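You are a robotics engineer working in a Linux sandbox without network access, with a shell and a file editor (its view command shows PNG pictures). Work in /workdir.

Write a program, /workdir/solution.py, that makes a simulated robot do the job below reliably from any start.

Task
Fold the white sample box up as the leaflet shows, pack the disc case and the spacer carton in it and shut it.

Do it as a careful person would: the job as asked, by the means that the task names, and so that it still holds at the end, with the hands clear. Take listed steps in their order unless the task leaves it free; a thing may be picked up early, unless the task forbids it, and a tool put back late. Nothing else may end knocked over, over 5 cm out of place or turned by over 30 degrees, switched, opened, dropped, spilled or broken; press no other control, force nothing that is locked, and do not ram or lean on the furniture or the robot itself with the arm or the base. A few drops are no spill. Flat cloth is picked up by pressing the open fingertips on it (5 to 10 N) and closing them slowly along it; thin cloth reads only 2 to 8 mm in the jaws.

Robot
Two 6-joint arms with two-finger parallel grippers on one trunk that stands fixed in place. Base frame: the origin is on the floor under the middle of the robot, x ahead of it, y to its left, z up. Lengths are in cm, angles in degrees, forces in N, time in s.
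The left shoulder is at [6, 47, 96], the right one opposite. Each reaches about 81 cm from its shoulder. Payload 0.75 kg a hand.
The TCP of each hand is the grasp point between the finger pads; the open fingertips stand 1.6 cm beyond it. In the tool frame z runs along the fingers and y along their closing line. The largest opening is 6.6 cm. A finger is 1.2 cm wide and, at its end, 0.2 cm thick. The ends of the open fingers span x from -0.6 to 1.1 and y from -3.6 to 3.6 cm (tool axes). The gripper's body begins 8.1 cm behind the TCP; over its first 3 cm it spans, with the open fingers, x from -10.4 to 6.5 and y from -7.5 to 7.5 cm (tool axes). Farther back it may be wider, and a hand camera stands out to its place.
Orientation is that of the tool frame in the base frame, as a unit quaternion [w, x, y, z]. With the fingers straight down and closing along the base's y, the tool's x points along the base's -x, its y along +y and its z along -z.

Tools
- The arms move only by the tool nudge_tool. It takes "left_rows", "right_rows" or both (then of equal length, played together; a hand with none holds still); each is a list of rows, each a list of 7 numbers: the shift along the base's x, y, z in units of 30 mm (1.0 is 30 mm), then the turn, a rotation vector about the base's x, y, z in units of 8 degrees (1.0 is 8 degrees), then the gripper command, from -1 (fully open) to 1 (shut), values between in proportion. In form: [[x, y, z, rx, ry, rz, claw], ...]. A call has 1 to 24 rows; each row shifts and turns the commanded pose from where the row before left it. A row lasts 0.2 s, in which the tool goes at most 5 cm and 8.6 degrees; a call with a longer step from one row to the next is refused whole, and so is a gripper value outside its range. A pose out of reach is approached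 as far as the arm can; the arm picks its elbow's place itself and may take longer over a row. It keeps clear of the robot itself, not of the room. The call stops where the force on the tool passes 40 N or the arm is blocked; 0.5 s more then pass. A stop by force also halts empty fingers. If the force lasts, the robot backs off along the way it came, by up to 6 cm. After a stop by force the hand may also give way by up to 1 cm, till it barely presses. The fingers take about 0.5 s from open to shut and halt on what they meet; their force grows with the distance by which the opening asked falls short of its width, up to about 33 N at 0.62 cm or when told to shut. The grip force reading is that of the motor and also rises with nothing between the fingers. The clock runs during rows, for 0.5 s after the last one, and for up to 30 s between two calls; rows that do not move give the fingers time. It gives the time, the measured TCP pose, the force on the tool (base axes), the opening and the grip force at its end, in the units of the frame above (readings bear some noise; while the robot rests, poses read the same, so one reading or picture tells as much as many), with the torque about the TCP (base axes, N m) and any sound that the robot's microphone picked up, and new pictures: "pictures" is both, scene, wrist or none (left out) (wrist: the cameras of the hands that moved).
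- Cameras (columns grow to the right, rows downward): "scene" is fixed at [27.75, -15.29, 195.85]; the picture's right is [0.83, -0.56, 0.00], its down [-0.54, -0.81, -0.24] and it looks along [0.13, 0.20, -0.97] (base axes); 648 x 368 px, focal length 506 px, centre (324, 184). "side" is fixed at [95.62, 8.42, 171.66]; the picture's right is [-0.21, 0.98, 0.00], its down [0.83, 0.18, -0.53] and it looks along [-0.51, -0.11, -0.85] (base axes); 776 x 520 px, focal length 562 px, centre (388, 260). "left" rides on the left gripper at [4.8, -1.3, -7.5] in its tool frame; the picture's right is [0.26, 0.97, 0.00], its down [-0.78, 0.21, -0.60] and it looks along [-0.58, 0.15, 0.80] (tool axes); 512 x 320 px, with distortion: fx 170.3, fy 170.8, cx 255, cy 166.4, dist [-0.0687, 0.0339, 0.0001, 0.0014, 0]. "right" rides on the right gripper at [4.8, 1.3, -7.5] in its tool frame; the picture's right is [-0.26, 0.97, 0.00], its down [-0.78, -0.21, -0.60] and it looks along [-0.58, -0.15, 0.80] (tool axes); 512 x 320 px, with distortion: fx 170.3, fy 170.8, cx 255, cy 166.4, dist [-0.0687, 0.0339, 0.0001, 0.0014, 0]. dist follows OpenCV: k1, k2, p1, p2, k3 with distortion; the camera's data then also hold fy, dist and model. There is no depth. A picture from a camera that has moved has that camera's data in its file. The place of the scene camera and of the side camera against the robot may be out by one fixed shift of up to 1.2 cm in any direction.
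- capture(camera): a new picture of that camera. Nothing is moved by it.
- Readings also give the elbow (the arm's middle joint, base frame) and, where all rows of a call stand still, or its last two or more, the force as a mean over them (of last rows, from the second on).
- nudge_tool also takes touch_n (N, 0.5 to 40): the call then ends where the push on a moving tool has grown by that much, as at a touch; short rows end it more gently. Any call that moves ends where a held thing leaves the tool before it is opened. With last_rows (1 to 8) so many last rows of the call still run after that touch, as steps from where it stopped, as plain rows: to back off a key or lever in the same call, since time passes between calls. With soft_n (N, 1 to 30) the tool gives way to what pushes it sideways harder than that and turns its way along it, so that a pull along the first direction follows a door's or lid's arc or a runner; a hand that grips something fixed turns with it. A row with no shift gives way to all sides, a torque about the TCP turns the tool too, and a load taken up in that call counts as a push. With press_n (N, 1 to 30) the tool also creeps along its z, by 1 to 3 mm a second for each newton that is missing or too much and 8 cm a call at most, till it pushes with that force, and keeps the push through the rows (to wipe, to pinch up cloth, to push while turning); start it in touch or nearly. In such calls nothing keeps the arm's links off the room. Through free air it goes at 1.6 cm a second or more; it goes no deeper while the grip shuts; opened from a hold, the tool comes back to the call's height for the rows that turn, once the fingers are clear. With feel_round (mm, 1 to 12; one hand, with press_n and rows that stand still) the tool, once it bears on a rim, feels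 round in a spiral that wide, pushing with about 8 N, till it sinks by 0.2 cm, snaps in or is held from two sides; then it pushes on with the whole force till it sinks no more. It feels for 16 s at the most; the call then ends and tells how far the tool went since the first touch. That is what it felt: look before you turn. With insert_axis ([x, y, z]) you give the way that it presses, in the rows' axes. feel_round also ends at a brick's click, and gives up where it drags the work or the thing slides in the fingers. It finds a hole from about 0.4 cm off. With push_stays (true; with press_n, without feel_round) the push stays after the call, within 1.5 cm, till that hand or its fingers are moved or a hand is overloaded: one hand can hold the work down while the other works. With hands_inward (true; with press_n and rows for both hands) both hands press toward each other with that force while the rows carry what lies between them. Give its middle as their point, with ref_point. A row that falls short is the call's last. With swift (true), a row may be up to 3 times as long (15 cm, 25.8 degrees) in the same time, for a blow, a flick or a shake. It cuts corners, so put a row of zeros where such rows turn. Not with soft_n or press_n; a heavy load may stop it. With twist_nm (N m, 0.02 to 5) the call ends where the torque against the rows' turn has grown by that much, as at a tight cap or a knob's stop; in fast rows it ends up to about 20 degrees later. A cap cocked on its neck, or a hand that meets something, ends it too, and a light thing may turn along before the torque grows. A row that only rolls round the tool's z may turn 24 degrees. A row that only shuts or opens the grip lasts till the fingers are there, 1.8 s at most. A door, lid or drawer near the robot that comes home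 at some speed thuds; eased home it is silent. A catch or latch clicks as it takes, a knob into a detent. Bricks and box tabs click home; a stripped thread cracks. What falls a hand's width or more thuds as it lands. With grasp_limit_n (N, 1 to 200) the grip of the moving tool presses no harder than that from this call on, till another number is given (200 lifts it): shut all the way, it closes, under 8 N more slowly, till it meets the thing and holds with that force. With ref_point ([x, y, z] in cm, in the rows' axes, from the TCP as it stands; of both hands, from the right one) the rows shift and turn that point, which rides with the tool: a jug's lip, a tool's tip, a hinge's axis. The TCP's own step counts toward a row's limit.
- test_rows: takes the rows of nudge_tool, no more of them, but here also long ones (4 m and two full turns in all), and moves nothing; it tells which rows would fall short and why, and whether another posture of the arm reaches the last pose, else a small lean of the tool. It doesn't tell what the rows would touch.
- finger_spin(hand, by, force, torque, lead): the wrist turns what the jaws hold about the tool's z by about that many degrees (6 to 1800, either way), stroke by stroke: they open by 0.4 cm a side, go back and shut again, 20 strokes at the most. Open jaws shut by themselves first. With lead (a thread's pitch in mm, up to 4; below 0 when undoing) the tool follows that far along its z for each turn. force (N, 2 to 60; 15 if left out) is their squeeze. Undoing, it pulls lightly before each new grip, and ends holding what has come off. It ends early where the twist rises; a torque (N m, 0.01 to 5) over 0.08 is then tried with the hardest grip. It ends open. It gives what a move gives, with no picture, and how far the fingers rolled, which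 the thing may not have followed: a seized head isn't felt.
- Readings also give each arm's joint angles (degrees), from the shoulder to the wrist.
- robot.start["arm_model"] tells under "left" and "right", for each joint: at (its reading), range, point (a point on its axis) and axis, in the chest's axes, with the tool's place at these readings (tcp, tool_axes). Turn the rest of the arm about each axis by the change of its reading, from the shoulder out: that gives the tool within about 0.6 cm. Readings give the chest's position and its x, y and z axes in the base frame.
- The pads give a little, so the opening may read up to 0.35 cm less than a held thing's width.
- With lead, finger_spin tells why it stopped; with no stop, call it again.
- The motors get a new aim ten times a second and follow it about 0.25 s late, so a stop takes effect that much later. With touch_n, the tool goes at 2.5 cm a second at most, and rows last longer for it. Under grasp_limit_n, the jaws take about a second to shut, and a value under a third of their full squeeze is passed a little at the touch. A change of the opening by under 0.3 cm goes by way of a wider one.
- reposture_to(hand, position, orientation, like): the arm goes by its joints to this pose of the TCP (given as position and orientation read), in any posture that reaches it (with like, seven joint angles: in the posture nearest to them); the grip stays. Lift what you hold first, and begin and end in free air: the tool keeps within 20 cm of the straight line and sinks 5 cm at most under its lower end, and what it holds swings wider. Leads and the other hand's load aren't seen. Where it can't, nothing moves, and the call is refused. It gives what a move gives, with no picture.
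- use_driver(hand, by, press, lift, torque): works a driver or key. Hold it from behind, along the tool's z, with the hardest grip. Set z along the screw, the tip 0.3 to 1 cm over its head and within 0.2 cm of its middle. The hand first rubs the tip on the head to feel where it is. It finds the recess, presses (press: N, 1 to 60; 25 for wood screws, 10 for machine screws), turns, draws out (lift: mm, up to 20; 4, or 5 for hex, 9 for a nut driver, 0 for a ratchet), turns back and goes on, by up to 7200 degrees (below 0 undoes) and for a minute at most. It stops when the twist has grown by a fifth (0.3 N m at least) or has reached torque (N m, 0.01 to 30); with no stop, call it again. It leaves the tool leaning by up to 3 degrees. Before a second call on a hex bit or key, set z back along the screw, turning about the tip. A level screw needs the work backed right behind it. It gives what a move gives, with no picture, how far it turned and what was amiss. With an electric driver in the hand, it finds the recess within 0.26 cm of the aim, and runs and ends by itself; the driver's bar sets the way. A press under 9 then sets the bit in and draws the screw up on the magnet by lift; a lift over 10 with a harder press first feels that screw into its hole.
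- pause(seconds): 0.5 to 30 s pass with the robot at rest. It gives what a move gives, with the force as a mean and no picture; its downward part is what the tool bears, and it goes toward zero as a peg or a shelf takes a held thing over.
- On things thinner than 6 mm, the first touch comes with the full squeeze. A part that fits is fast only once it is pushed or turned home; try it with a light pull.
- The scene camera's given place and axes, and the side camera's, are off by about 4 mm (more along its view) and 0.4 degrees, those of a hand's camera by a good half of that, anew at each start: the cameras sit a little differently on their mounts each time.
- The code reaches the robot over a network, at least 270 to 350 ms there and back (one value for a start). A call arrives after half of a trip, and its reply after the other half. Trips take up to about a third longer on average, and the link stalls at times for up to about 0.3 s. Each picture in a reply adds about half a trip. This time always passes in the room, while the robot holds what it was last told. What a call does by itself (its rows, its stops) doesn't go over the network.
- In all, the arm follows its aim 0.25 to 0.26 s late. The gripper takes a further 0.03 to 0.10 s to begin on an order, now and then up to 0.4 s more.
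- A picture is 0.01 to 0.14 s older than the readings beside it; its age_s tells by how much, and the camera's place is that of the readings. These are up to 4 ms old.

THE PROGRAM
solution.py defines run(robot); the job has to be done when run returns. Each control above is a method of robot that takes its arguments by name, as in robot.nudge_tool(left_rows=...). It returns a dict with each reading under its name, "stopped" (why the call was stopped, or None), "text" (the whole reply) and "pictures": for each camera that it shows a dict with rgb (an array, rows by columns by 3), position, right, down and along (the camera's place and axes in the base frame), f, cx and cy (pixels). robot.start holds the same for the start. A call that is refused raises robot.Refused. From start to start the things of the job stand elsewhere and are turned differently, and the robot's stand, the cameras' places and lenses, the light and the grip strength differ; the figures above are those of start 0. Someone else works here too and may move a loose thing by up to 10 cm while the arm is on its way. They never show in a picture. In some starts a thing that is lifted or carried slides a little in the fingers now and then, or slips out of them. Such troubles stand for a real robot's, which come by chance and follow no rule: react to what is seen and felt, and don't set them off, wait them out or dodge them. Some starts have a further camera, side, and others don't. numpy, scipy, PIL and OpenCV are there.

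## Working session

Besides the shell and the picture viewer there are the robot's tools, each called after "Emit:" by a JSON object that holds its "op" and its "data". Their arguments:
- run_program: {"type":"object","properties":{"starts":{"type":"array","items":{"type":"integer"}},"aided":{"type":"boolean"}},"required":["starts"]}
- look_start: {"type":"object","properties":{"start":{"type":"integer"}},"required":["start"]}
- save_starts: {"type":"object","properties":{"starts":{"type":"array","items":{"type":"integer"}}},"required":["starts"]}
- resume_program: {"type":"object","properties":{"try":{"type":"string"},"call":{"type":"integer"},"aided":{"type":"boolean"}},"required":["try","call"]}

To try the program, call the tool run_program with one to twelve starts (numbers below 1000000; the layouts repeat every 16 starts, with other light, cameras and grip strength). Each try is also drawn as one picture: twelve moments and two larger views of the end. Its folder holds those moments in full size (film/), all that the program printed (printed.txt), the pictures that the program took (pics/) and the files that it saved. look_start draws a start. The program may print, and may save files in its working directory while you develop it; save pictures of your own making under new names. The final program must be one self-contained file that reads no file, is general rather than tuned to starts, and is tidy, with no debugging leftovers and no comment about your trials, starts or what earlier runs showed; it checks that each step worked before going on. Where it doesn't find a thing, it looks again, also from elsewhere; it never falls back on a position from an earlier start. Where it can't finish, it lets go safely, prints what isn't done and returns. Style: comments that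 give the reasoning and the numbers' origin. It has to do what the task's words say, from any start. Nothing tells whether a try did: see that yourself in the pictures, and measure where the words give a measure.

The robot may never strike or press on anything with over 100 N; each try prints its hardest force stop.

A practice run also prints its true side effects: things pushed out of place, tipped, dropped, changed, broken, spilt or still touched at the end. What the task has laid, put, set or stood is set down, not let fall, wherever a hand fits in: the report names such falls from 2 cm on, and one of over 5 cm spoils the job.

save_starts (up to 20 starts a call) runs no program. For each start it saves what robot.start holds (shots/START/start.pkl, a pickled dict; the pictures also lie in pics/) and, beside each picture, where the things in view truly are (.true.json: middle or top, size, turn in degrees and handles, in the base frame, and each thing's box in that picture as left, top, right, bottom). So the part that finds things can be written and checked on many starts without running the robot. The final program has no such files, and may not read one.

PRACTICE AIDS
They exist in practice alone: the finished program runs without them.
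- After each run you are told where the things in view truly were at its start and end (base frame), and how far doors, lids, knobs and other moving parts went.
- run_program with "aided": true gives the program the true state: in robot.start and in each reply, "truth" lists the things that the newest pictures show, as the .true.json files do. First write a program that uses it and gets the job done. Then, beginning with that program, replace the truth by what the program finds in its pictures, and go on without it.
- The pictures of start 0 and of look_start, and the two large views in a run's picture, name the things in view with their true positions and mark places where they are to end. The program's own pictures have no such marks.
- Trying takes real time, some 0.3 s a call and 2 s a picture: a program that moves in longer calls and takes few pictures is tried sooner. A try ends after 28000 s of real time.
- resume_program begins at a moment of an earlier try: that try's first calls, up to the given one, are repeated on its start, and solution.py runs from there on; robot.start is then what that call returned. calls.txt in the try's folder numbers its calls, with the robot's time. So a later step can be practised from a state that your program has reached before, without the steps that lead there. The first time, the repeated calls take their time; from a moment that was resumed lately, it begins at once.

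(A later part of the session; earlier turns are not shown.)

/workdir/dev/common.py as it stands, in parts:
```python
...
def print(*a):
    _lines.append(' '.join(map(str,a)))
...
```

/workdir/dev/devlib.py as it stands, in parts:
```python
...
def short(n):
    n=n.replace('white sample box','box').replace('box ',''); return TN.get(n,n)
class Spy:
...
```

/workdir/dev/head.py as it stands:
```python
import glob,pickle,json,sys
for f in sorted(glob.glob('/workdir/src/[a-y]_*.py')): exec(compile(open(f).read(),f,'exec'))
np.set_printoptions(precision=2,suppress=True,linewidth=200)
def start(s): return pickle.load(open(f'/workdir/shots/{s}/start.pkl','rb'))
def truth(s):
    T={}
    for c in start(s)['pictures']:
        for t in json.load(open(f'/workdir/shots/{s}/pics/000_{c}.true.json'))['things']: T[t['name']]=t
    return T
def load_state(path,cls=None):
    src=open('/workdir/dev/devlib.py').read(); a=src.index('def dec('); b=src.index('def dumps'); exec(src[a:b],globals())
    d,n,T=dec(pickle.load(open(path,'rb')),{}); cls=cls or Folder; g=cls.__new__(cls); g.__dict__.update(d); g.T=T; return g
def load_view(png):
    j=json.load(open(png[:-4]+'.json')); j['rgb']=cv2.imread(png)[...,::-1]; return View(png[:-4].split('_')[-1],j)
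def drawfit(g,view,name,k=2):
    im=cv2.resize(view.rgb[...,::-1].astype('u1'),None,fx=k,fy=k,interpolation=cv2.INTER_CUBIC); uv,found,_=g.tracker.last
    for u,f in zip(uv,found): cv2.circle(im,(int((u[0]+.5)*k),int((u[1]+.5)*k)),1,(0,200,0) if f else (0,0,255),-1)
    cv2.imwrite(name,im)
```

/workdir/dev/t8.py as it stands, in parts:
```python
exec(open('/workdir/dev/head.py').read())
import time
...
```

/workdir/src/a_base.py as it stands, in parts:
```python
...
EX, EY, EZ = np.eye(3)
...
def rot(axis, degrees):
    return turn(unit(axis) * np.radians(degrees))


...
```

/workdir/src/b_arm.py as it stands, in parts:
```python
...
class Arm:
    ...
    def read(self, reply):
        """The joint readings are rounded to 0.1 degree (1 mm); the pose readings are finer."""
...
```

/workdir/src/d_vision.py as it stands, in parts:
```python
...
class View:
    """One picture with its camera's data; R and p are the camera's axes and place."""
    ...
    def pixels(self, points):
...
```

View /workdir/dev/a.png

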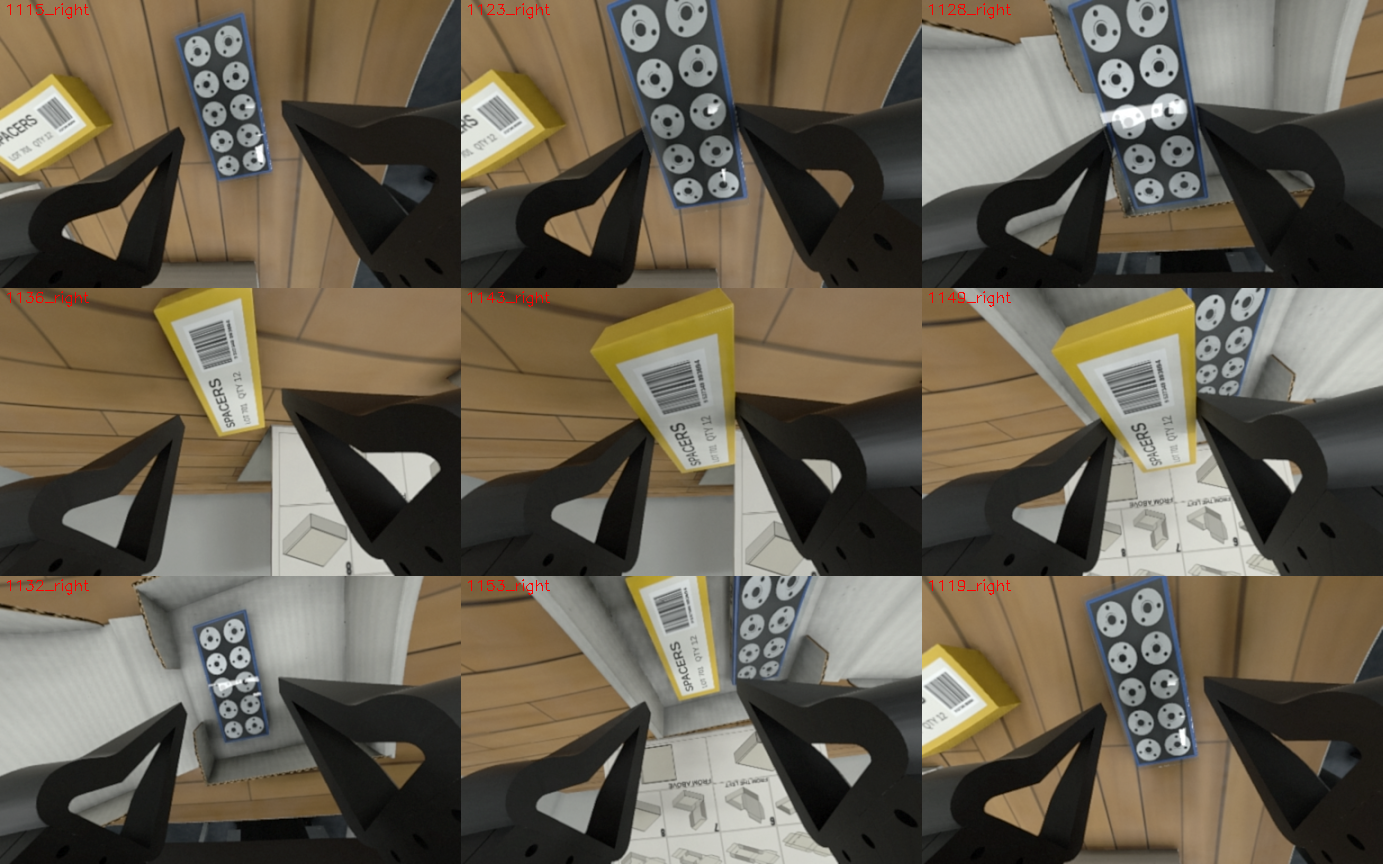

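```bash
cd /workdir; cat > dev/t9.py <<'E'
exec(open('/workdir/dev/head.py').read())
ims=[]
for s in range(16):
    S=start(s); T=truth(s); v=View('scene',S['pictures']['scene']); im=v.rgb[...,::-1].astype('u1').copy(); t=T.get('leaflet')
    print(s,'side' in S['pictures'],t and (t['centre'],t['size'],t['yaw']),T['white sample box']['centre'][2],end=' | ')
    if t:
        P=np.array([(-21,-9.65,-13.2),(21,-9.65,-13.2),(21,9.65,13.2),(-21,9.65,13.2)])@rot(EZ,t['yaw']).T+t['centre']
        cv2.polylines(im,[v.pixels(P).round().astype('i4')],True,(0,0,255),1)
    cv2.putText(im,str(s),(5,30),0,1,(0,0,255),2); ims.append(cv2.resize(im,None,fx=.62,fy=.62,interpolation=cv2.INTER_AREA))
cv2.imwrite('dev/a.png',np.vstack([np.hstack(ims[i:i+4]) for i in range(0,16,4)]))
E
python dev/t9.py
```

```text
0 True ([51.7, 46.5, 87.3], [42.0, 19.3, 26.5], -38.0) 74.1 | 1 True None 74.1 | 2 True ([61.9, 37.4, 87.3], [42.0, 19.3, 26.5], -58.0) 74.1 | 3 True ([42.1, 51.7, 87.3], [42.0, 19.3, 26.5], -33.0) 74.1 | 4 True ([47.5, 41.8, 87.3], [42.0, 19.3, 26.5], -54.0) 74.1 | 5 True None 74.1 | 6 True None 74.1 | 7 True ([50.7, 47.8, 87.3], [42.0, 19.3, 26.5], -47.0) 74.1 | 8 True None 74.1 | 9 True None 74.1 | 10 True None 74.1 | 11 True None 74.1 | 12 True None 74.1 | 13 True None 74.1 | 14 True None 74.1 | 15 True ([54.9, 40.6, 87.3], [42.0, 19.3, 26.5], -53.0) 74.1 | 
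```

View /workdir/dev/a.png

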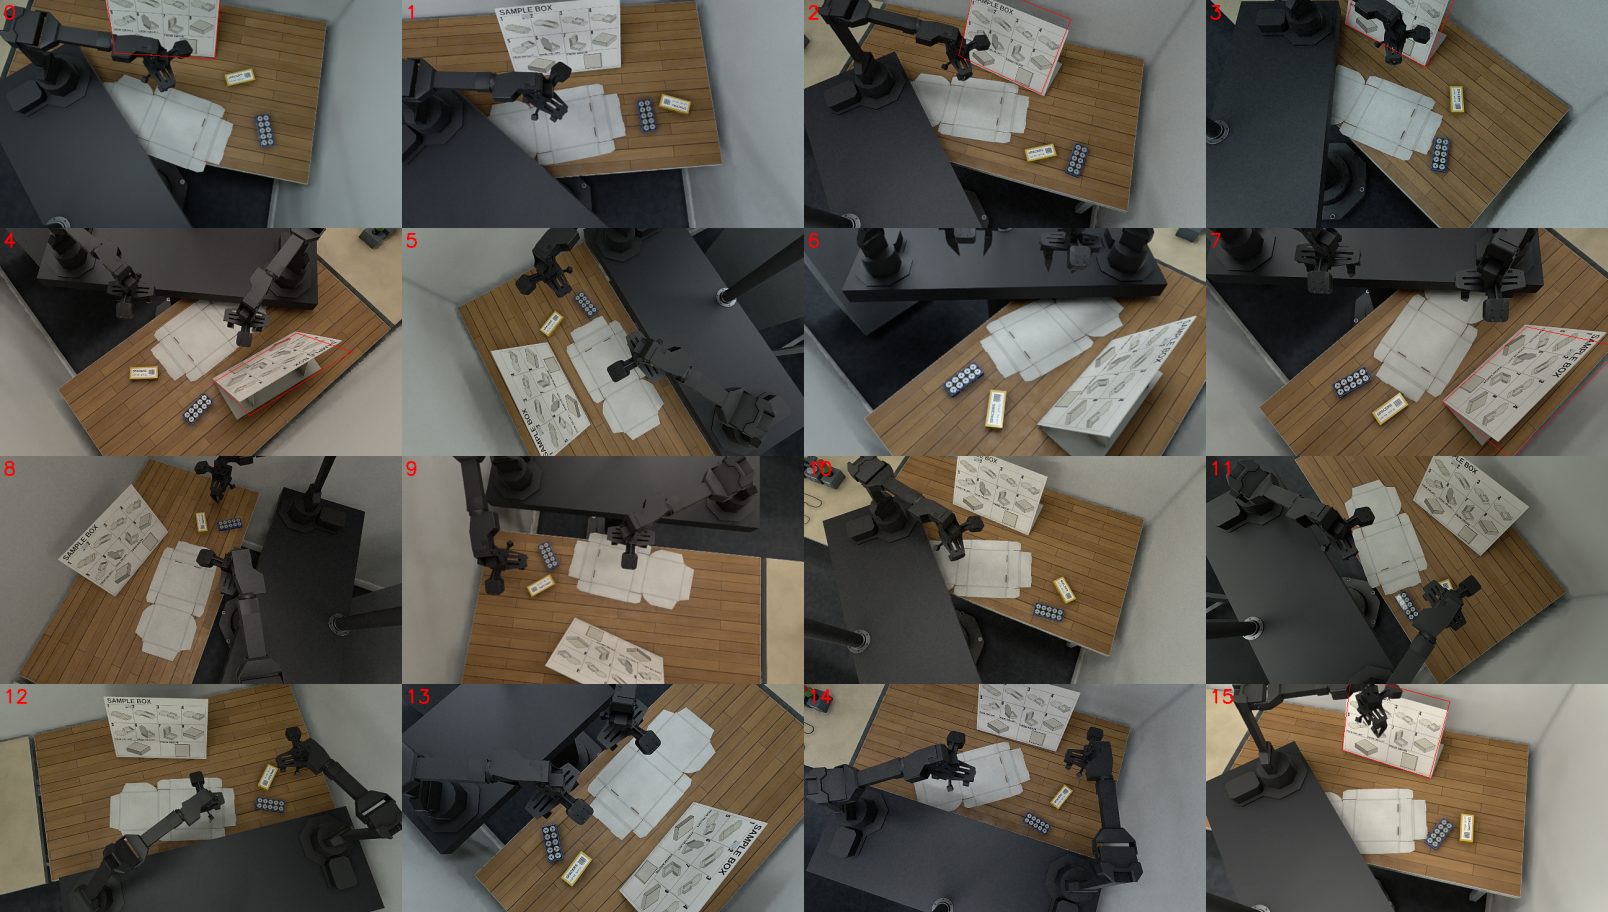

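```bash
cd /workdir; wc -l src/*.py dev/*.py; cat src/a_base.py src/b_arm.py src/c_box.py
```

```text
    61 src/a_base.py
   148 src/b_arm.py
   127 src/c_box.py
   323 src/d_vision.py
   101 src/e_rig.py
   189 src/f_plan.py
   263 src/g_ways.py
   375 src/h_fold.py
   137 src/i_pack.py
    57 dev/ba.py
    52 dev/common.py
    77 dev/devlib.py
    11 dev/e.py
    37 dev/fake.py
    23 dev/fit.py
    22 dev/fit2.py
    13 dev/fit3.py
    11 dev/fit4.py
    21 dev/geom.py
    18 dev/head.py
    22 dev/kin.py
    74 dev/lib0.py
    12 dev/mont.py
    28 dev/probe.py
    61 dev/ratchet.py
    12 dev/rect.py
    17 dev/rect2.py
    34 dev/rock.py
    20 dev/t1.py
    50 dev/t2.py
     6 dev/t3.py
    15 dev/t4.py
    19 dev/t5.py
    63 dev/t6.py
     9 dev/t7.py
    15 dev/t8.py
    10 dev/t9.py
    15 dev/tips.py
    68 dev/vis0.py
  2616 total
"""Folds the white sample box, packs the disc case and the spacer carton, and shuts the lid.

Units are cm, N and degrees, except for joint angles and filter states (radians).
"""
import re

import cv2
import numpy as np
from scipy.ndimage import gaussian_filter1d, map_coordinates
from scipy.spatial.distance import cdist
from scipy.spatial.transform import Rotation

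EX, EY, EZ = np.eye(3)
HANDS = ("left", "right")


class Failed(Exception):
    """A step that could not be done; its text is printed at the end."""


class Stopped(Failed):
    """The robot ended a move by itself."""


def vec(*values):
    return np.array(values, float)


def unit(v):
    v = np.asarray(v, float)
    return v / np.linalg.norm(v)


def turn(rotvec):
    """Rotation matrix of a rotation vector in radians."""
    return cv2.Rodrigues(np.asarray(rotvec, float))[0]


def rot(axis, degrees):
    return turn(unit(axis) * np.radians(degrees))


def rotvec(matrix):
    return Rotation.from_matrix(matrix).as_rotvec()


def cross(a, b):
    """Like np.cross for arrays of 3-vectors, but several times faster on small ones."""
    return a[..., [1, 2, 0]] * b[..., [2, 0, 1]] - a[..., [2, 0, 1]] * b[..., [1, 2, 0]]


def frame(z, y):
    """Tool axes with the fingers along z and their closing line as near to y as may be."""
    z = unit(z)
    y = unit(np.asarray(y, float) - z * np.dot(y, z))
    return np.array([cross(y, z), y, z]).T


def wrap(degrees):
    return (degrees + 180) % 360 - 180


# ---------------------------------------------------------------- the arms

JOINTS = [0, 1, 3, 4, 5, 6]     # the third of the seven readings belongs to no joint
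TIP = vec(0.37, 0, 1.6)         # midway between the fingertips, from the TCP; x as the pictures show it
OPEN = 6.6
# Joint stiffness in N cm per radian, measured as motor torque over (aim - reading).
STIFFNESS = vec(8600, 26500, 22700, 2000, 10000, 1000)


class Arm:
    """Kinematics of one arm, and the aim that its motors were last given.

    A pose is that of the point midway between the fingertips. With all readings at zero the arm
    points straight up, and its joints turn about z, y, y, z, y, z.
    """

    def __init__(self, name, start):
        model = start["arm_model"][name]
        home, axes, points = (np.array(model[k], float)[JOINTS] for k in ("at", "axis", "point"))
        self.name = name
        self.sense = np.sign(axes[0, 2])            # the left arm is the mirror image of the right
        self.shoulder = points[1] + start["chest position"]
        self.upper = (points[2] - points[1]) @ rot(EZ, self.sense * home[0]) @ rot(EY, home[1]) * [1, 0, 1]
        self.forearm = np.linalg.norm(points[4] - points[2])
        self.hand = TIP + EZ * np.linalg.norm(model["tcp"] - points[4])
        self.limits = np.radians(model["range"])[JOINTS]
        self.error = np.zeros(6)     # true joint angles minus read ones, as the cameras tell
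        self.trim = np.zeros((2, 6))  # what the feed-forward has missed, going down and going up
        self.heading = np.zeros(6)   # per joint, -1..1: the side on which friction is being met
        self.came = np.zeros(6)      # the heading with which the last move ended
        self.opening = OPEN          # as asked
        self.held = np.zeros((0, 3))  # points on what it carries, in the tool's axes
        self.load = np.zeros(3)      # force that the hand is asked to exert
        self.read(start)
        self.sure = False            # whether the motors are known to have that aim
        self.stay()

    def stay(self):
        """Makes the arm's present readings its goal."""
        self.goal, self.load, self.heading = self.q.copy(), np.zeros(3), np.zeros(6)
        self.aim = self.aim_for(self.goal, self.load)

    def links(self, q):
        """Pose, and the direction of and a point on each joint's axis, for one posture or many."""
        up = self.sense * EZ
        R, p = np.eye(3), self.shoulder
        axes, points = np.empty((2, *q.shape, 3))
        for i, (axis, link) in enumerate(((up, 0 * EZ), (EY, self.upper), (EY, EZ * self.forearm), (up, 0 * EZ),
                                          (EY, 0 * EZ), (up, self.hand))):
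            axes[..., i, :], points[..., i, :] = R @ axis, p
            K, angle = cross(np.eye(3), axis), q[..., i, None, None]
            R = R @ (np.eye(3) + np.sin(angle) * K + (1 - np.cos(angle)) * (K @ K))
            p = p + R @ link
        return p, R, axes, points

    def fk(self, q):
        p, R, axes, points = self.links(q)
        return p, R, np.vstack([cross(axes, p - points).T, axes.T])

    def ik(self, p, R):
        """Joint angles for one pose or an array of them, elbow up and wrist pitched forward.

        Also the elbow's place, and by how much the arm could reach farther (below 0: too far).
        """
        x, y, z = np.moveaxis(p - R @ self.hand - self.shoulder, -1, 0)
        out, upper, slant = np.hypot(x, y), np.linalg.norm(self.upper), np.arctan2(self.upper[0], self.upper[2])
        cosine = np.clip((out ** 2 + z ** 2 - upper ** 2 - self.forearm ** 2) / (2 * upper * self.forearm), -1, 1)
        waist, bend = np.arctan2(y, x), np.arccos(cosine)
        lift = np.arctan2(out, z) - np.arctan2(self.forearm * np.sin(bend), upper + self.forearm * cosine)

        def heading(pitch):
            return np.stack([np.cos(waist) * np.sin(pitch), np.sin(waist) * np.sin(pitch), np.cos(pitch)], -1)

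        ahead, under = heading(lift + bend), heading(lift + bend + np.pi / 2)
        M = np.stack([under, cross(ahead, under), ahead], -2) @ R
        roll, spin = np.arctan2(M[..., 1, 2], M[..., 0, 2]), np.arctan2(M[..., 2, 1], -M[..., 2, 0])
        q = np.stack([waist * self.sense, lift - slant, bend + slant, roll * self.sense,
                      np.arccos(np.clip(M[..., 2, 2], -1, 1)), spin * self.sense], -1)
        return q, self.shoulder + upper * heading(lift), upper + self.forearm - np.hypot(out, z)

    def read(self, reply):
        """The joint readings are rounded to 0.1 degree (1 mm); the pose readings are finer."""
        w, x, y, z = reply[self.name + "_orientation"]
        R = Rotation.from_quat([x, y, z, w]).as_matrix()
        p = np.array(reply[self.name + "_position"]) + R @ TIP
        q = np.radians(reply[self.name + "_joint angles"])[JOINTS]
        p1, R1, J = self.fk(q)
        weight = vec(1, 1, 1, 10, 10, 10)
        J = J * weight[:, None]
        self.q = q + np.linalg.solve(J.T @ J + np.eye(6), J.T @ (np.r_[p - p1, rotvec(R @ R1.T)] * weight))
        self.gap = reply[self.name + "_opening"]
        self.force = np.array(reply[self.name + "_force"], float)

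    def pose(self):
        """Where the fingertips truly are, as far as is known."""
        return self.fk(self.q + self.error)[:2]

    def target(self):
        return self.fk(self.goal + self.error)[:2]

    def slack(self, q):
        """Sag and friction of each joint, as the angle by which the aim has to lead.

        Fitted to free moves; the shoulder's share grows with the lever of the hand's weight.
        """
        p, R, axes, points = self.links(q)
        lever = cross(axes[1], p - 13.6 * R[:, 2] - points[1])[2] / 50
        sag = vec(0, 0.47 + 1.73 * lever, -0.35, 0, 0, 0)
        friction = vec(0.12, 0.17 + 0.76 * abs(lever), 0.5, 0.25, 0.3, 0.25)
        return np.radians(sag), np.radians(friction)

    @staticmethod
    def sides(heading):
        return np.array([1 - heading, 1 + heading]) / 2

    def aim_for(self, q, load):
        sag, friction = self.slack(q)
        push = self.fk(q)[2][:3].T @ load / STIFFNESS
        return self.fk(q + sag + friction * self.heading + push + (self.trim * self.sides(self.heading)).sum(0))[:2]

    def learn(self):
        """After a move in free air: adjusts the feed-forward by what the arm has missed."""
        miss = self.goal - self.q
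        self.trim = np.clip(self.trim + 0.7 * miss * self.sides(self.came) * np.abs(self.came), -0.02, 0.02)

    def lead_to(self, q, opening, load):
        """The aim (place, axes, opening) that brings the arm to rest at the readings q."""
        self.heading = np.clip(self.heading + (q - self.goal) / np.radians(0.08), -1, 1)
        self.goal, self.opening, self.load = q, opening, load
        return (*self.aim_for(q, load), opening)

    def lead_to_rest(self):
        """A joint whose aim stays at the edge of its friction creeps on by 1 mm a second. So
        the aim waits one row for the arm to arrive and then returns to the middle."""
        wait = self.lead_to(self.goal, self.opening, self.load)
        self.came, self.heading = self.heading, np.zeros(6)
        return [wait, self.lead_to(self.goal, self.opening, self.load)]


def rows_between(before, aim):
    """The rows (mostly one) that lead from one aim to the next."""
    (p0, R0), (p1, R1, opening) = before[:2], aim
    shift = (p1 - R1 @ TIP) - (p0 - R0 @ TIP)
    spin = np.degrees(rotvec(R1 @ R0.T))
    n = int(max(np.linalg.norm(shift) / 4.9, np.linalg.norm(spin) / 8.5)) + 1
    claw = float(np.clip(1 - 2 * opening / OPEN, -1, 1))
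    return [[*map(float, shift / 3 / n), *map(float, spin / 8 / n), claw]] * n

# ---------------------------------------------------------------- the box

CARD = 0.3      # thickness of the board; every hinge lies in its middle
TABLE = 74.0


def make_panels():
    """The blank lying flat: name -> (parent, point on the hinge, outward direction, outline).

    The box frame has its origin on the table under the floor's middle, y toward the lid and x
    toward the right side. The sizes were measured in close pictures of the blank.
    """
    def both(half):
        return half + [(-x, y) for x, y in half[::-1]]

    panels = {
        "floor": (None, (0, 0), (0, 0), both([(9.15, -9.15), (9.15, 9.15)])),
        "front": ("floor", (0, -9.15), (0, -1), both([(9.25, -14.24), (9.25, -9.15)])),
        "top": ("front", (0, -14.24), (0, -1), both([(8.89, -14.93), (8.89, -14.24)])),
        "inner": ("top", (0, -14.93), (0, -1), both([(3.2, -19.87), (3.2, -20.16), (6.85, -20.16), (6.85, -19.87),
                                                     (8.61, -19.87), (8.89, -14.93)])),
        "back": ("floor", (0, 9.15), (0, 1), both([(9.2, 9.15), (9.2, 14.27)])),
        "lid": ("back", (0, 14.27), (0, 1), both([(8.68, 14.27), (8.68, 31.52)])),
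        "tuck": ("lid", (0, 31.52), (0, 1), both([(8.24, 31.52), (7.05, 35.83)])),
    }
    for name, s in (("right", 1), ("left", -1)):
        def mirrored(outline, t=1):
            return [(s * x, t * y) for x, y in outline][::s * t]

        panels[name + " side"] = ("floor", (s * 9.15, 0), (s, 0),
                                  mirrored([(9.15, -8.8), (14.26, -8.8), (14.26, 8.8), (9.15, 8.8)]))
        for end, t, tip in (("front", -1, 14.83), ("back", 1, 14.67)):
            panels[f"{name} {end} ear"] = (name + " side", (s * 11.7, t * 8.8), (0, t), mirrored(
                [(9.5, 8.8), (14.07, 8.8), (14.07, tip - 2), (13.07, tip), (9.5, tip)], t))
        panels[name + " wing"] = ("lid", (s * 8.68, 23), (s, 0), mirrored(
            [(8.68, 14.8), (9.94, 15.22), (11.12, 16.33), (12.07, 17.75), (13.0, 19.59), (13.0, 29.21), (8.68, 30.93)]))
    return {name: (parent, vec(*hinge, CARD / 2), vec(*out, 0), np.array(outline, float))
            for name, (parent, hinge, out, outline) in panels.items()}


PANELS = make_panels()
NAMES = list(PANELS)
HINGES = NAMES[1:]


def fold(angles):
    """For each panel, the rotation and shift from flat coordinates to the box frame."""
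    placed = {"floor": (np.eye(3), np.zeros(3))}
    for name in HINGES:
        parent, hinge, out, _ = PANELS[name]
        R0, t0 = placed[parent]
        R = R0 @ rot(cross(out, EZ), angles.get(name, 0))
        placed[name] = R, R0 @ hinge + t0 - R @ hinge
    return placed


def chain(name):
    """The hinges between a panel and the floor."""
    return [] if name == "floor" else [name] + chain(PANELS[name][0])


def make_marks(spacing=0.45):
    """Points along what a picture shows of the box: the cut edges, and dark lines on the inner
    face. Each has its panel, its place on the flat blank, its normal, and for a line the hinge
    that has to lie flat for it to show (floor: none)."""
    lines = []
    for name, (parent, hinge, out, outline) in PANELS.items():
        joints = [PANELS[n] for n in HINGES if n == name or PANELS[n][0] == name]
        for a, b in zip(outline, np.roll(outline, -1, 0)):
            creased = [max(abs((e - at[:2]) @ way[:2]) for e in (a, b)) < 0.02 for _, at, way, _ in joints]
            if not any(creased):
                lines.append((name, a, b, None))
            elif name not in ("top", "inner") and abs((a - hinge[:2]) @ out[:2]) < 0.02 and parent:
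                lines.append((name, a + 0.05 * (b - a), b + 0.05 * (a - b), name))
    lines += [("floor", vec(s * 3.4, -8.5), vec(s * 6.7, -8.5), "floor") for s in (1, -1)]     # the slots
    rows = []
    for name, a, b, crease in lines:
        length = np.linalg.norm(b - a)
        n = int(length / spacing / (2 if crease in HINGES else 1)) * (length > 1.2)
        rows += [(NAMES.index(name), NAMES.index(crease) if crease else -1, *(a + (b - a) * (k + 0.5) / n), CARD / 2,
                  (b - a)[1] / length, (a - b)[0] / length, 0) for k in range(n)]
    rows = np.array(rows)
    return rows[:, 0].astype(int), rows[:, 1].astype(int), rows[:, 2:5], rows[:, 5:8]


MARK_PANEL, MARK_CREASE, MARK_POINT, MARK_NORMAL = make_marks()


def marks(placed):
    """Where the marks are when the panels are so placed, and the axes of each mark's panel."""
    R, t = (np.array([placed[name][i] for name in NAMES])[MARK_PANEL] for i in (0, 1))
    return np.einsum("nij,nj->ni", R, MARK_POINT) + t, R


def standing(angles):
    """Points on the edges that stand clear of the table and all over the lid, in the box frame."""
    placed = fold(angles)
    R, t = placed["lid"]
    points = np.vstack([marks(placed)[0], np.mgrid[-7:8:2, 16:31:2, 0:1].reshape(3, -1).T @ R.T + t])
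    return points[points[:, 2] > 1]


def inside(outline, xy):
    """Which of the points lie in the polygon."""
    a, b = outline, np.roll(outline, -1, 0)
    x, y = xy[:, :1], xy[:, 1:2]
    spans = (a[:, 1] > y) != (b[:, 1] > y)
    at = a[:, 0] + (y - a[:, 1]) * (b[:, 0] - a[:, 0]) / (b[:, 1] - a[:, 1] + 1e-12)
    return (spans & (x < at)).sum(1) % 2 == 1


def first_hit(placed, eye, points):
    """For rays from eye through points: the nearest panel met (-1: none) and how far along."""
    hit, reach = np.full(len(points), -1), np.full(len(points), np.inf)
    for index, name in enumerate(NAMES):
        R, t = placed[name]
        e, d = (eye - t) @ R, (points - eye) @ R
        outline = PANELS[name][3]
        for face in (0, CARD):
            s = (face - e[2]) / (d[:, 2] + 1e-12)
            xy = e[:2] + s[:, None] * d[:, :2]
            near = np.flatnonzero((s > 0) & (s < reach) & (xy > outline.min(0)).all(1) & (xy < outline.max(0)).all(1))
            near = near[inside(outline, xy[near])]
            hit[near], reach[near] = index, s[near]
    return hit, reach
```

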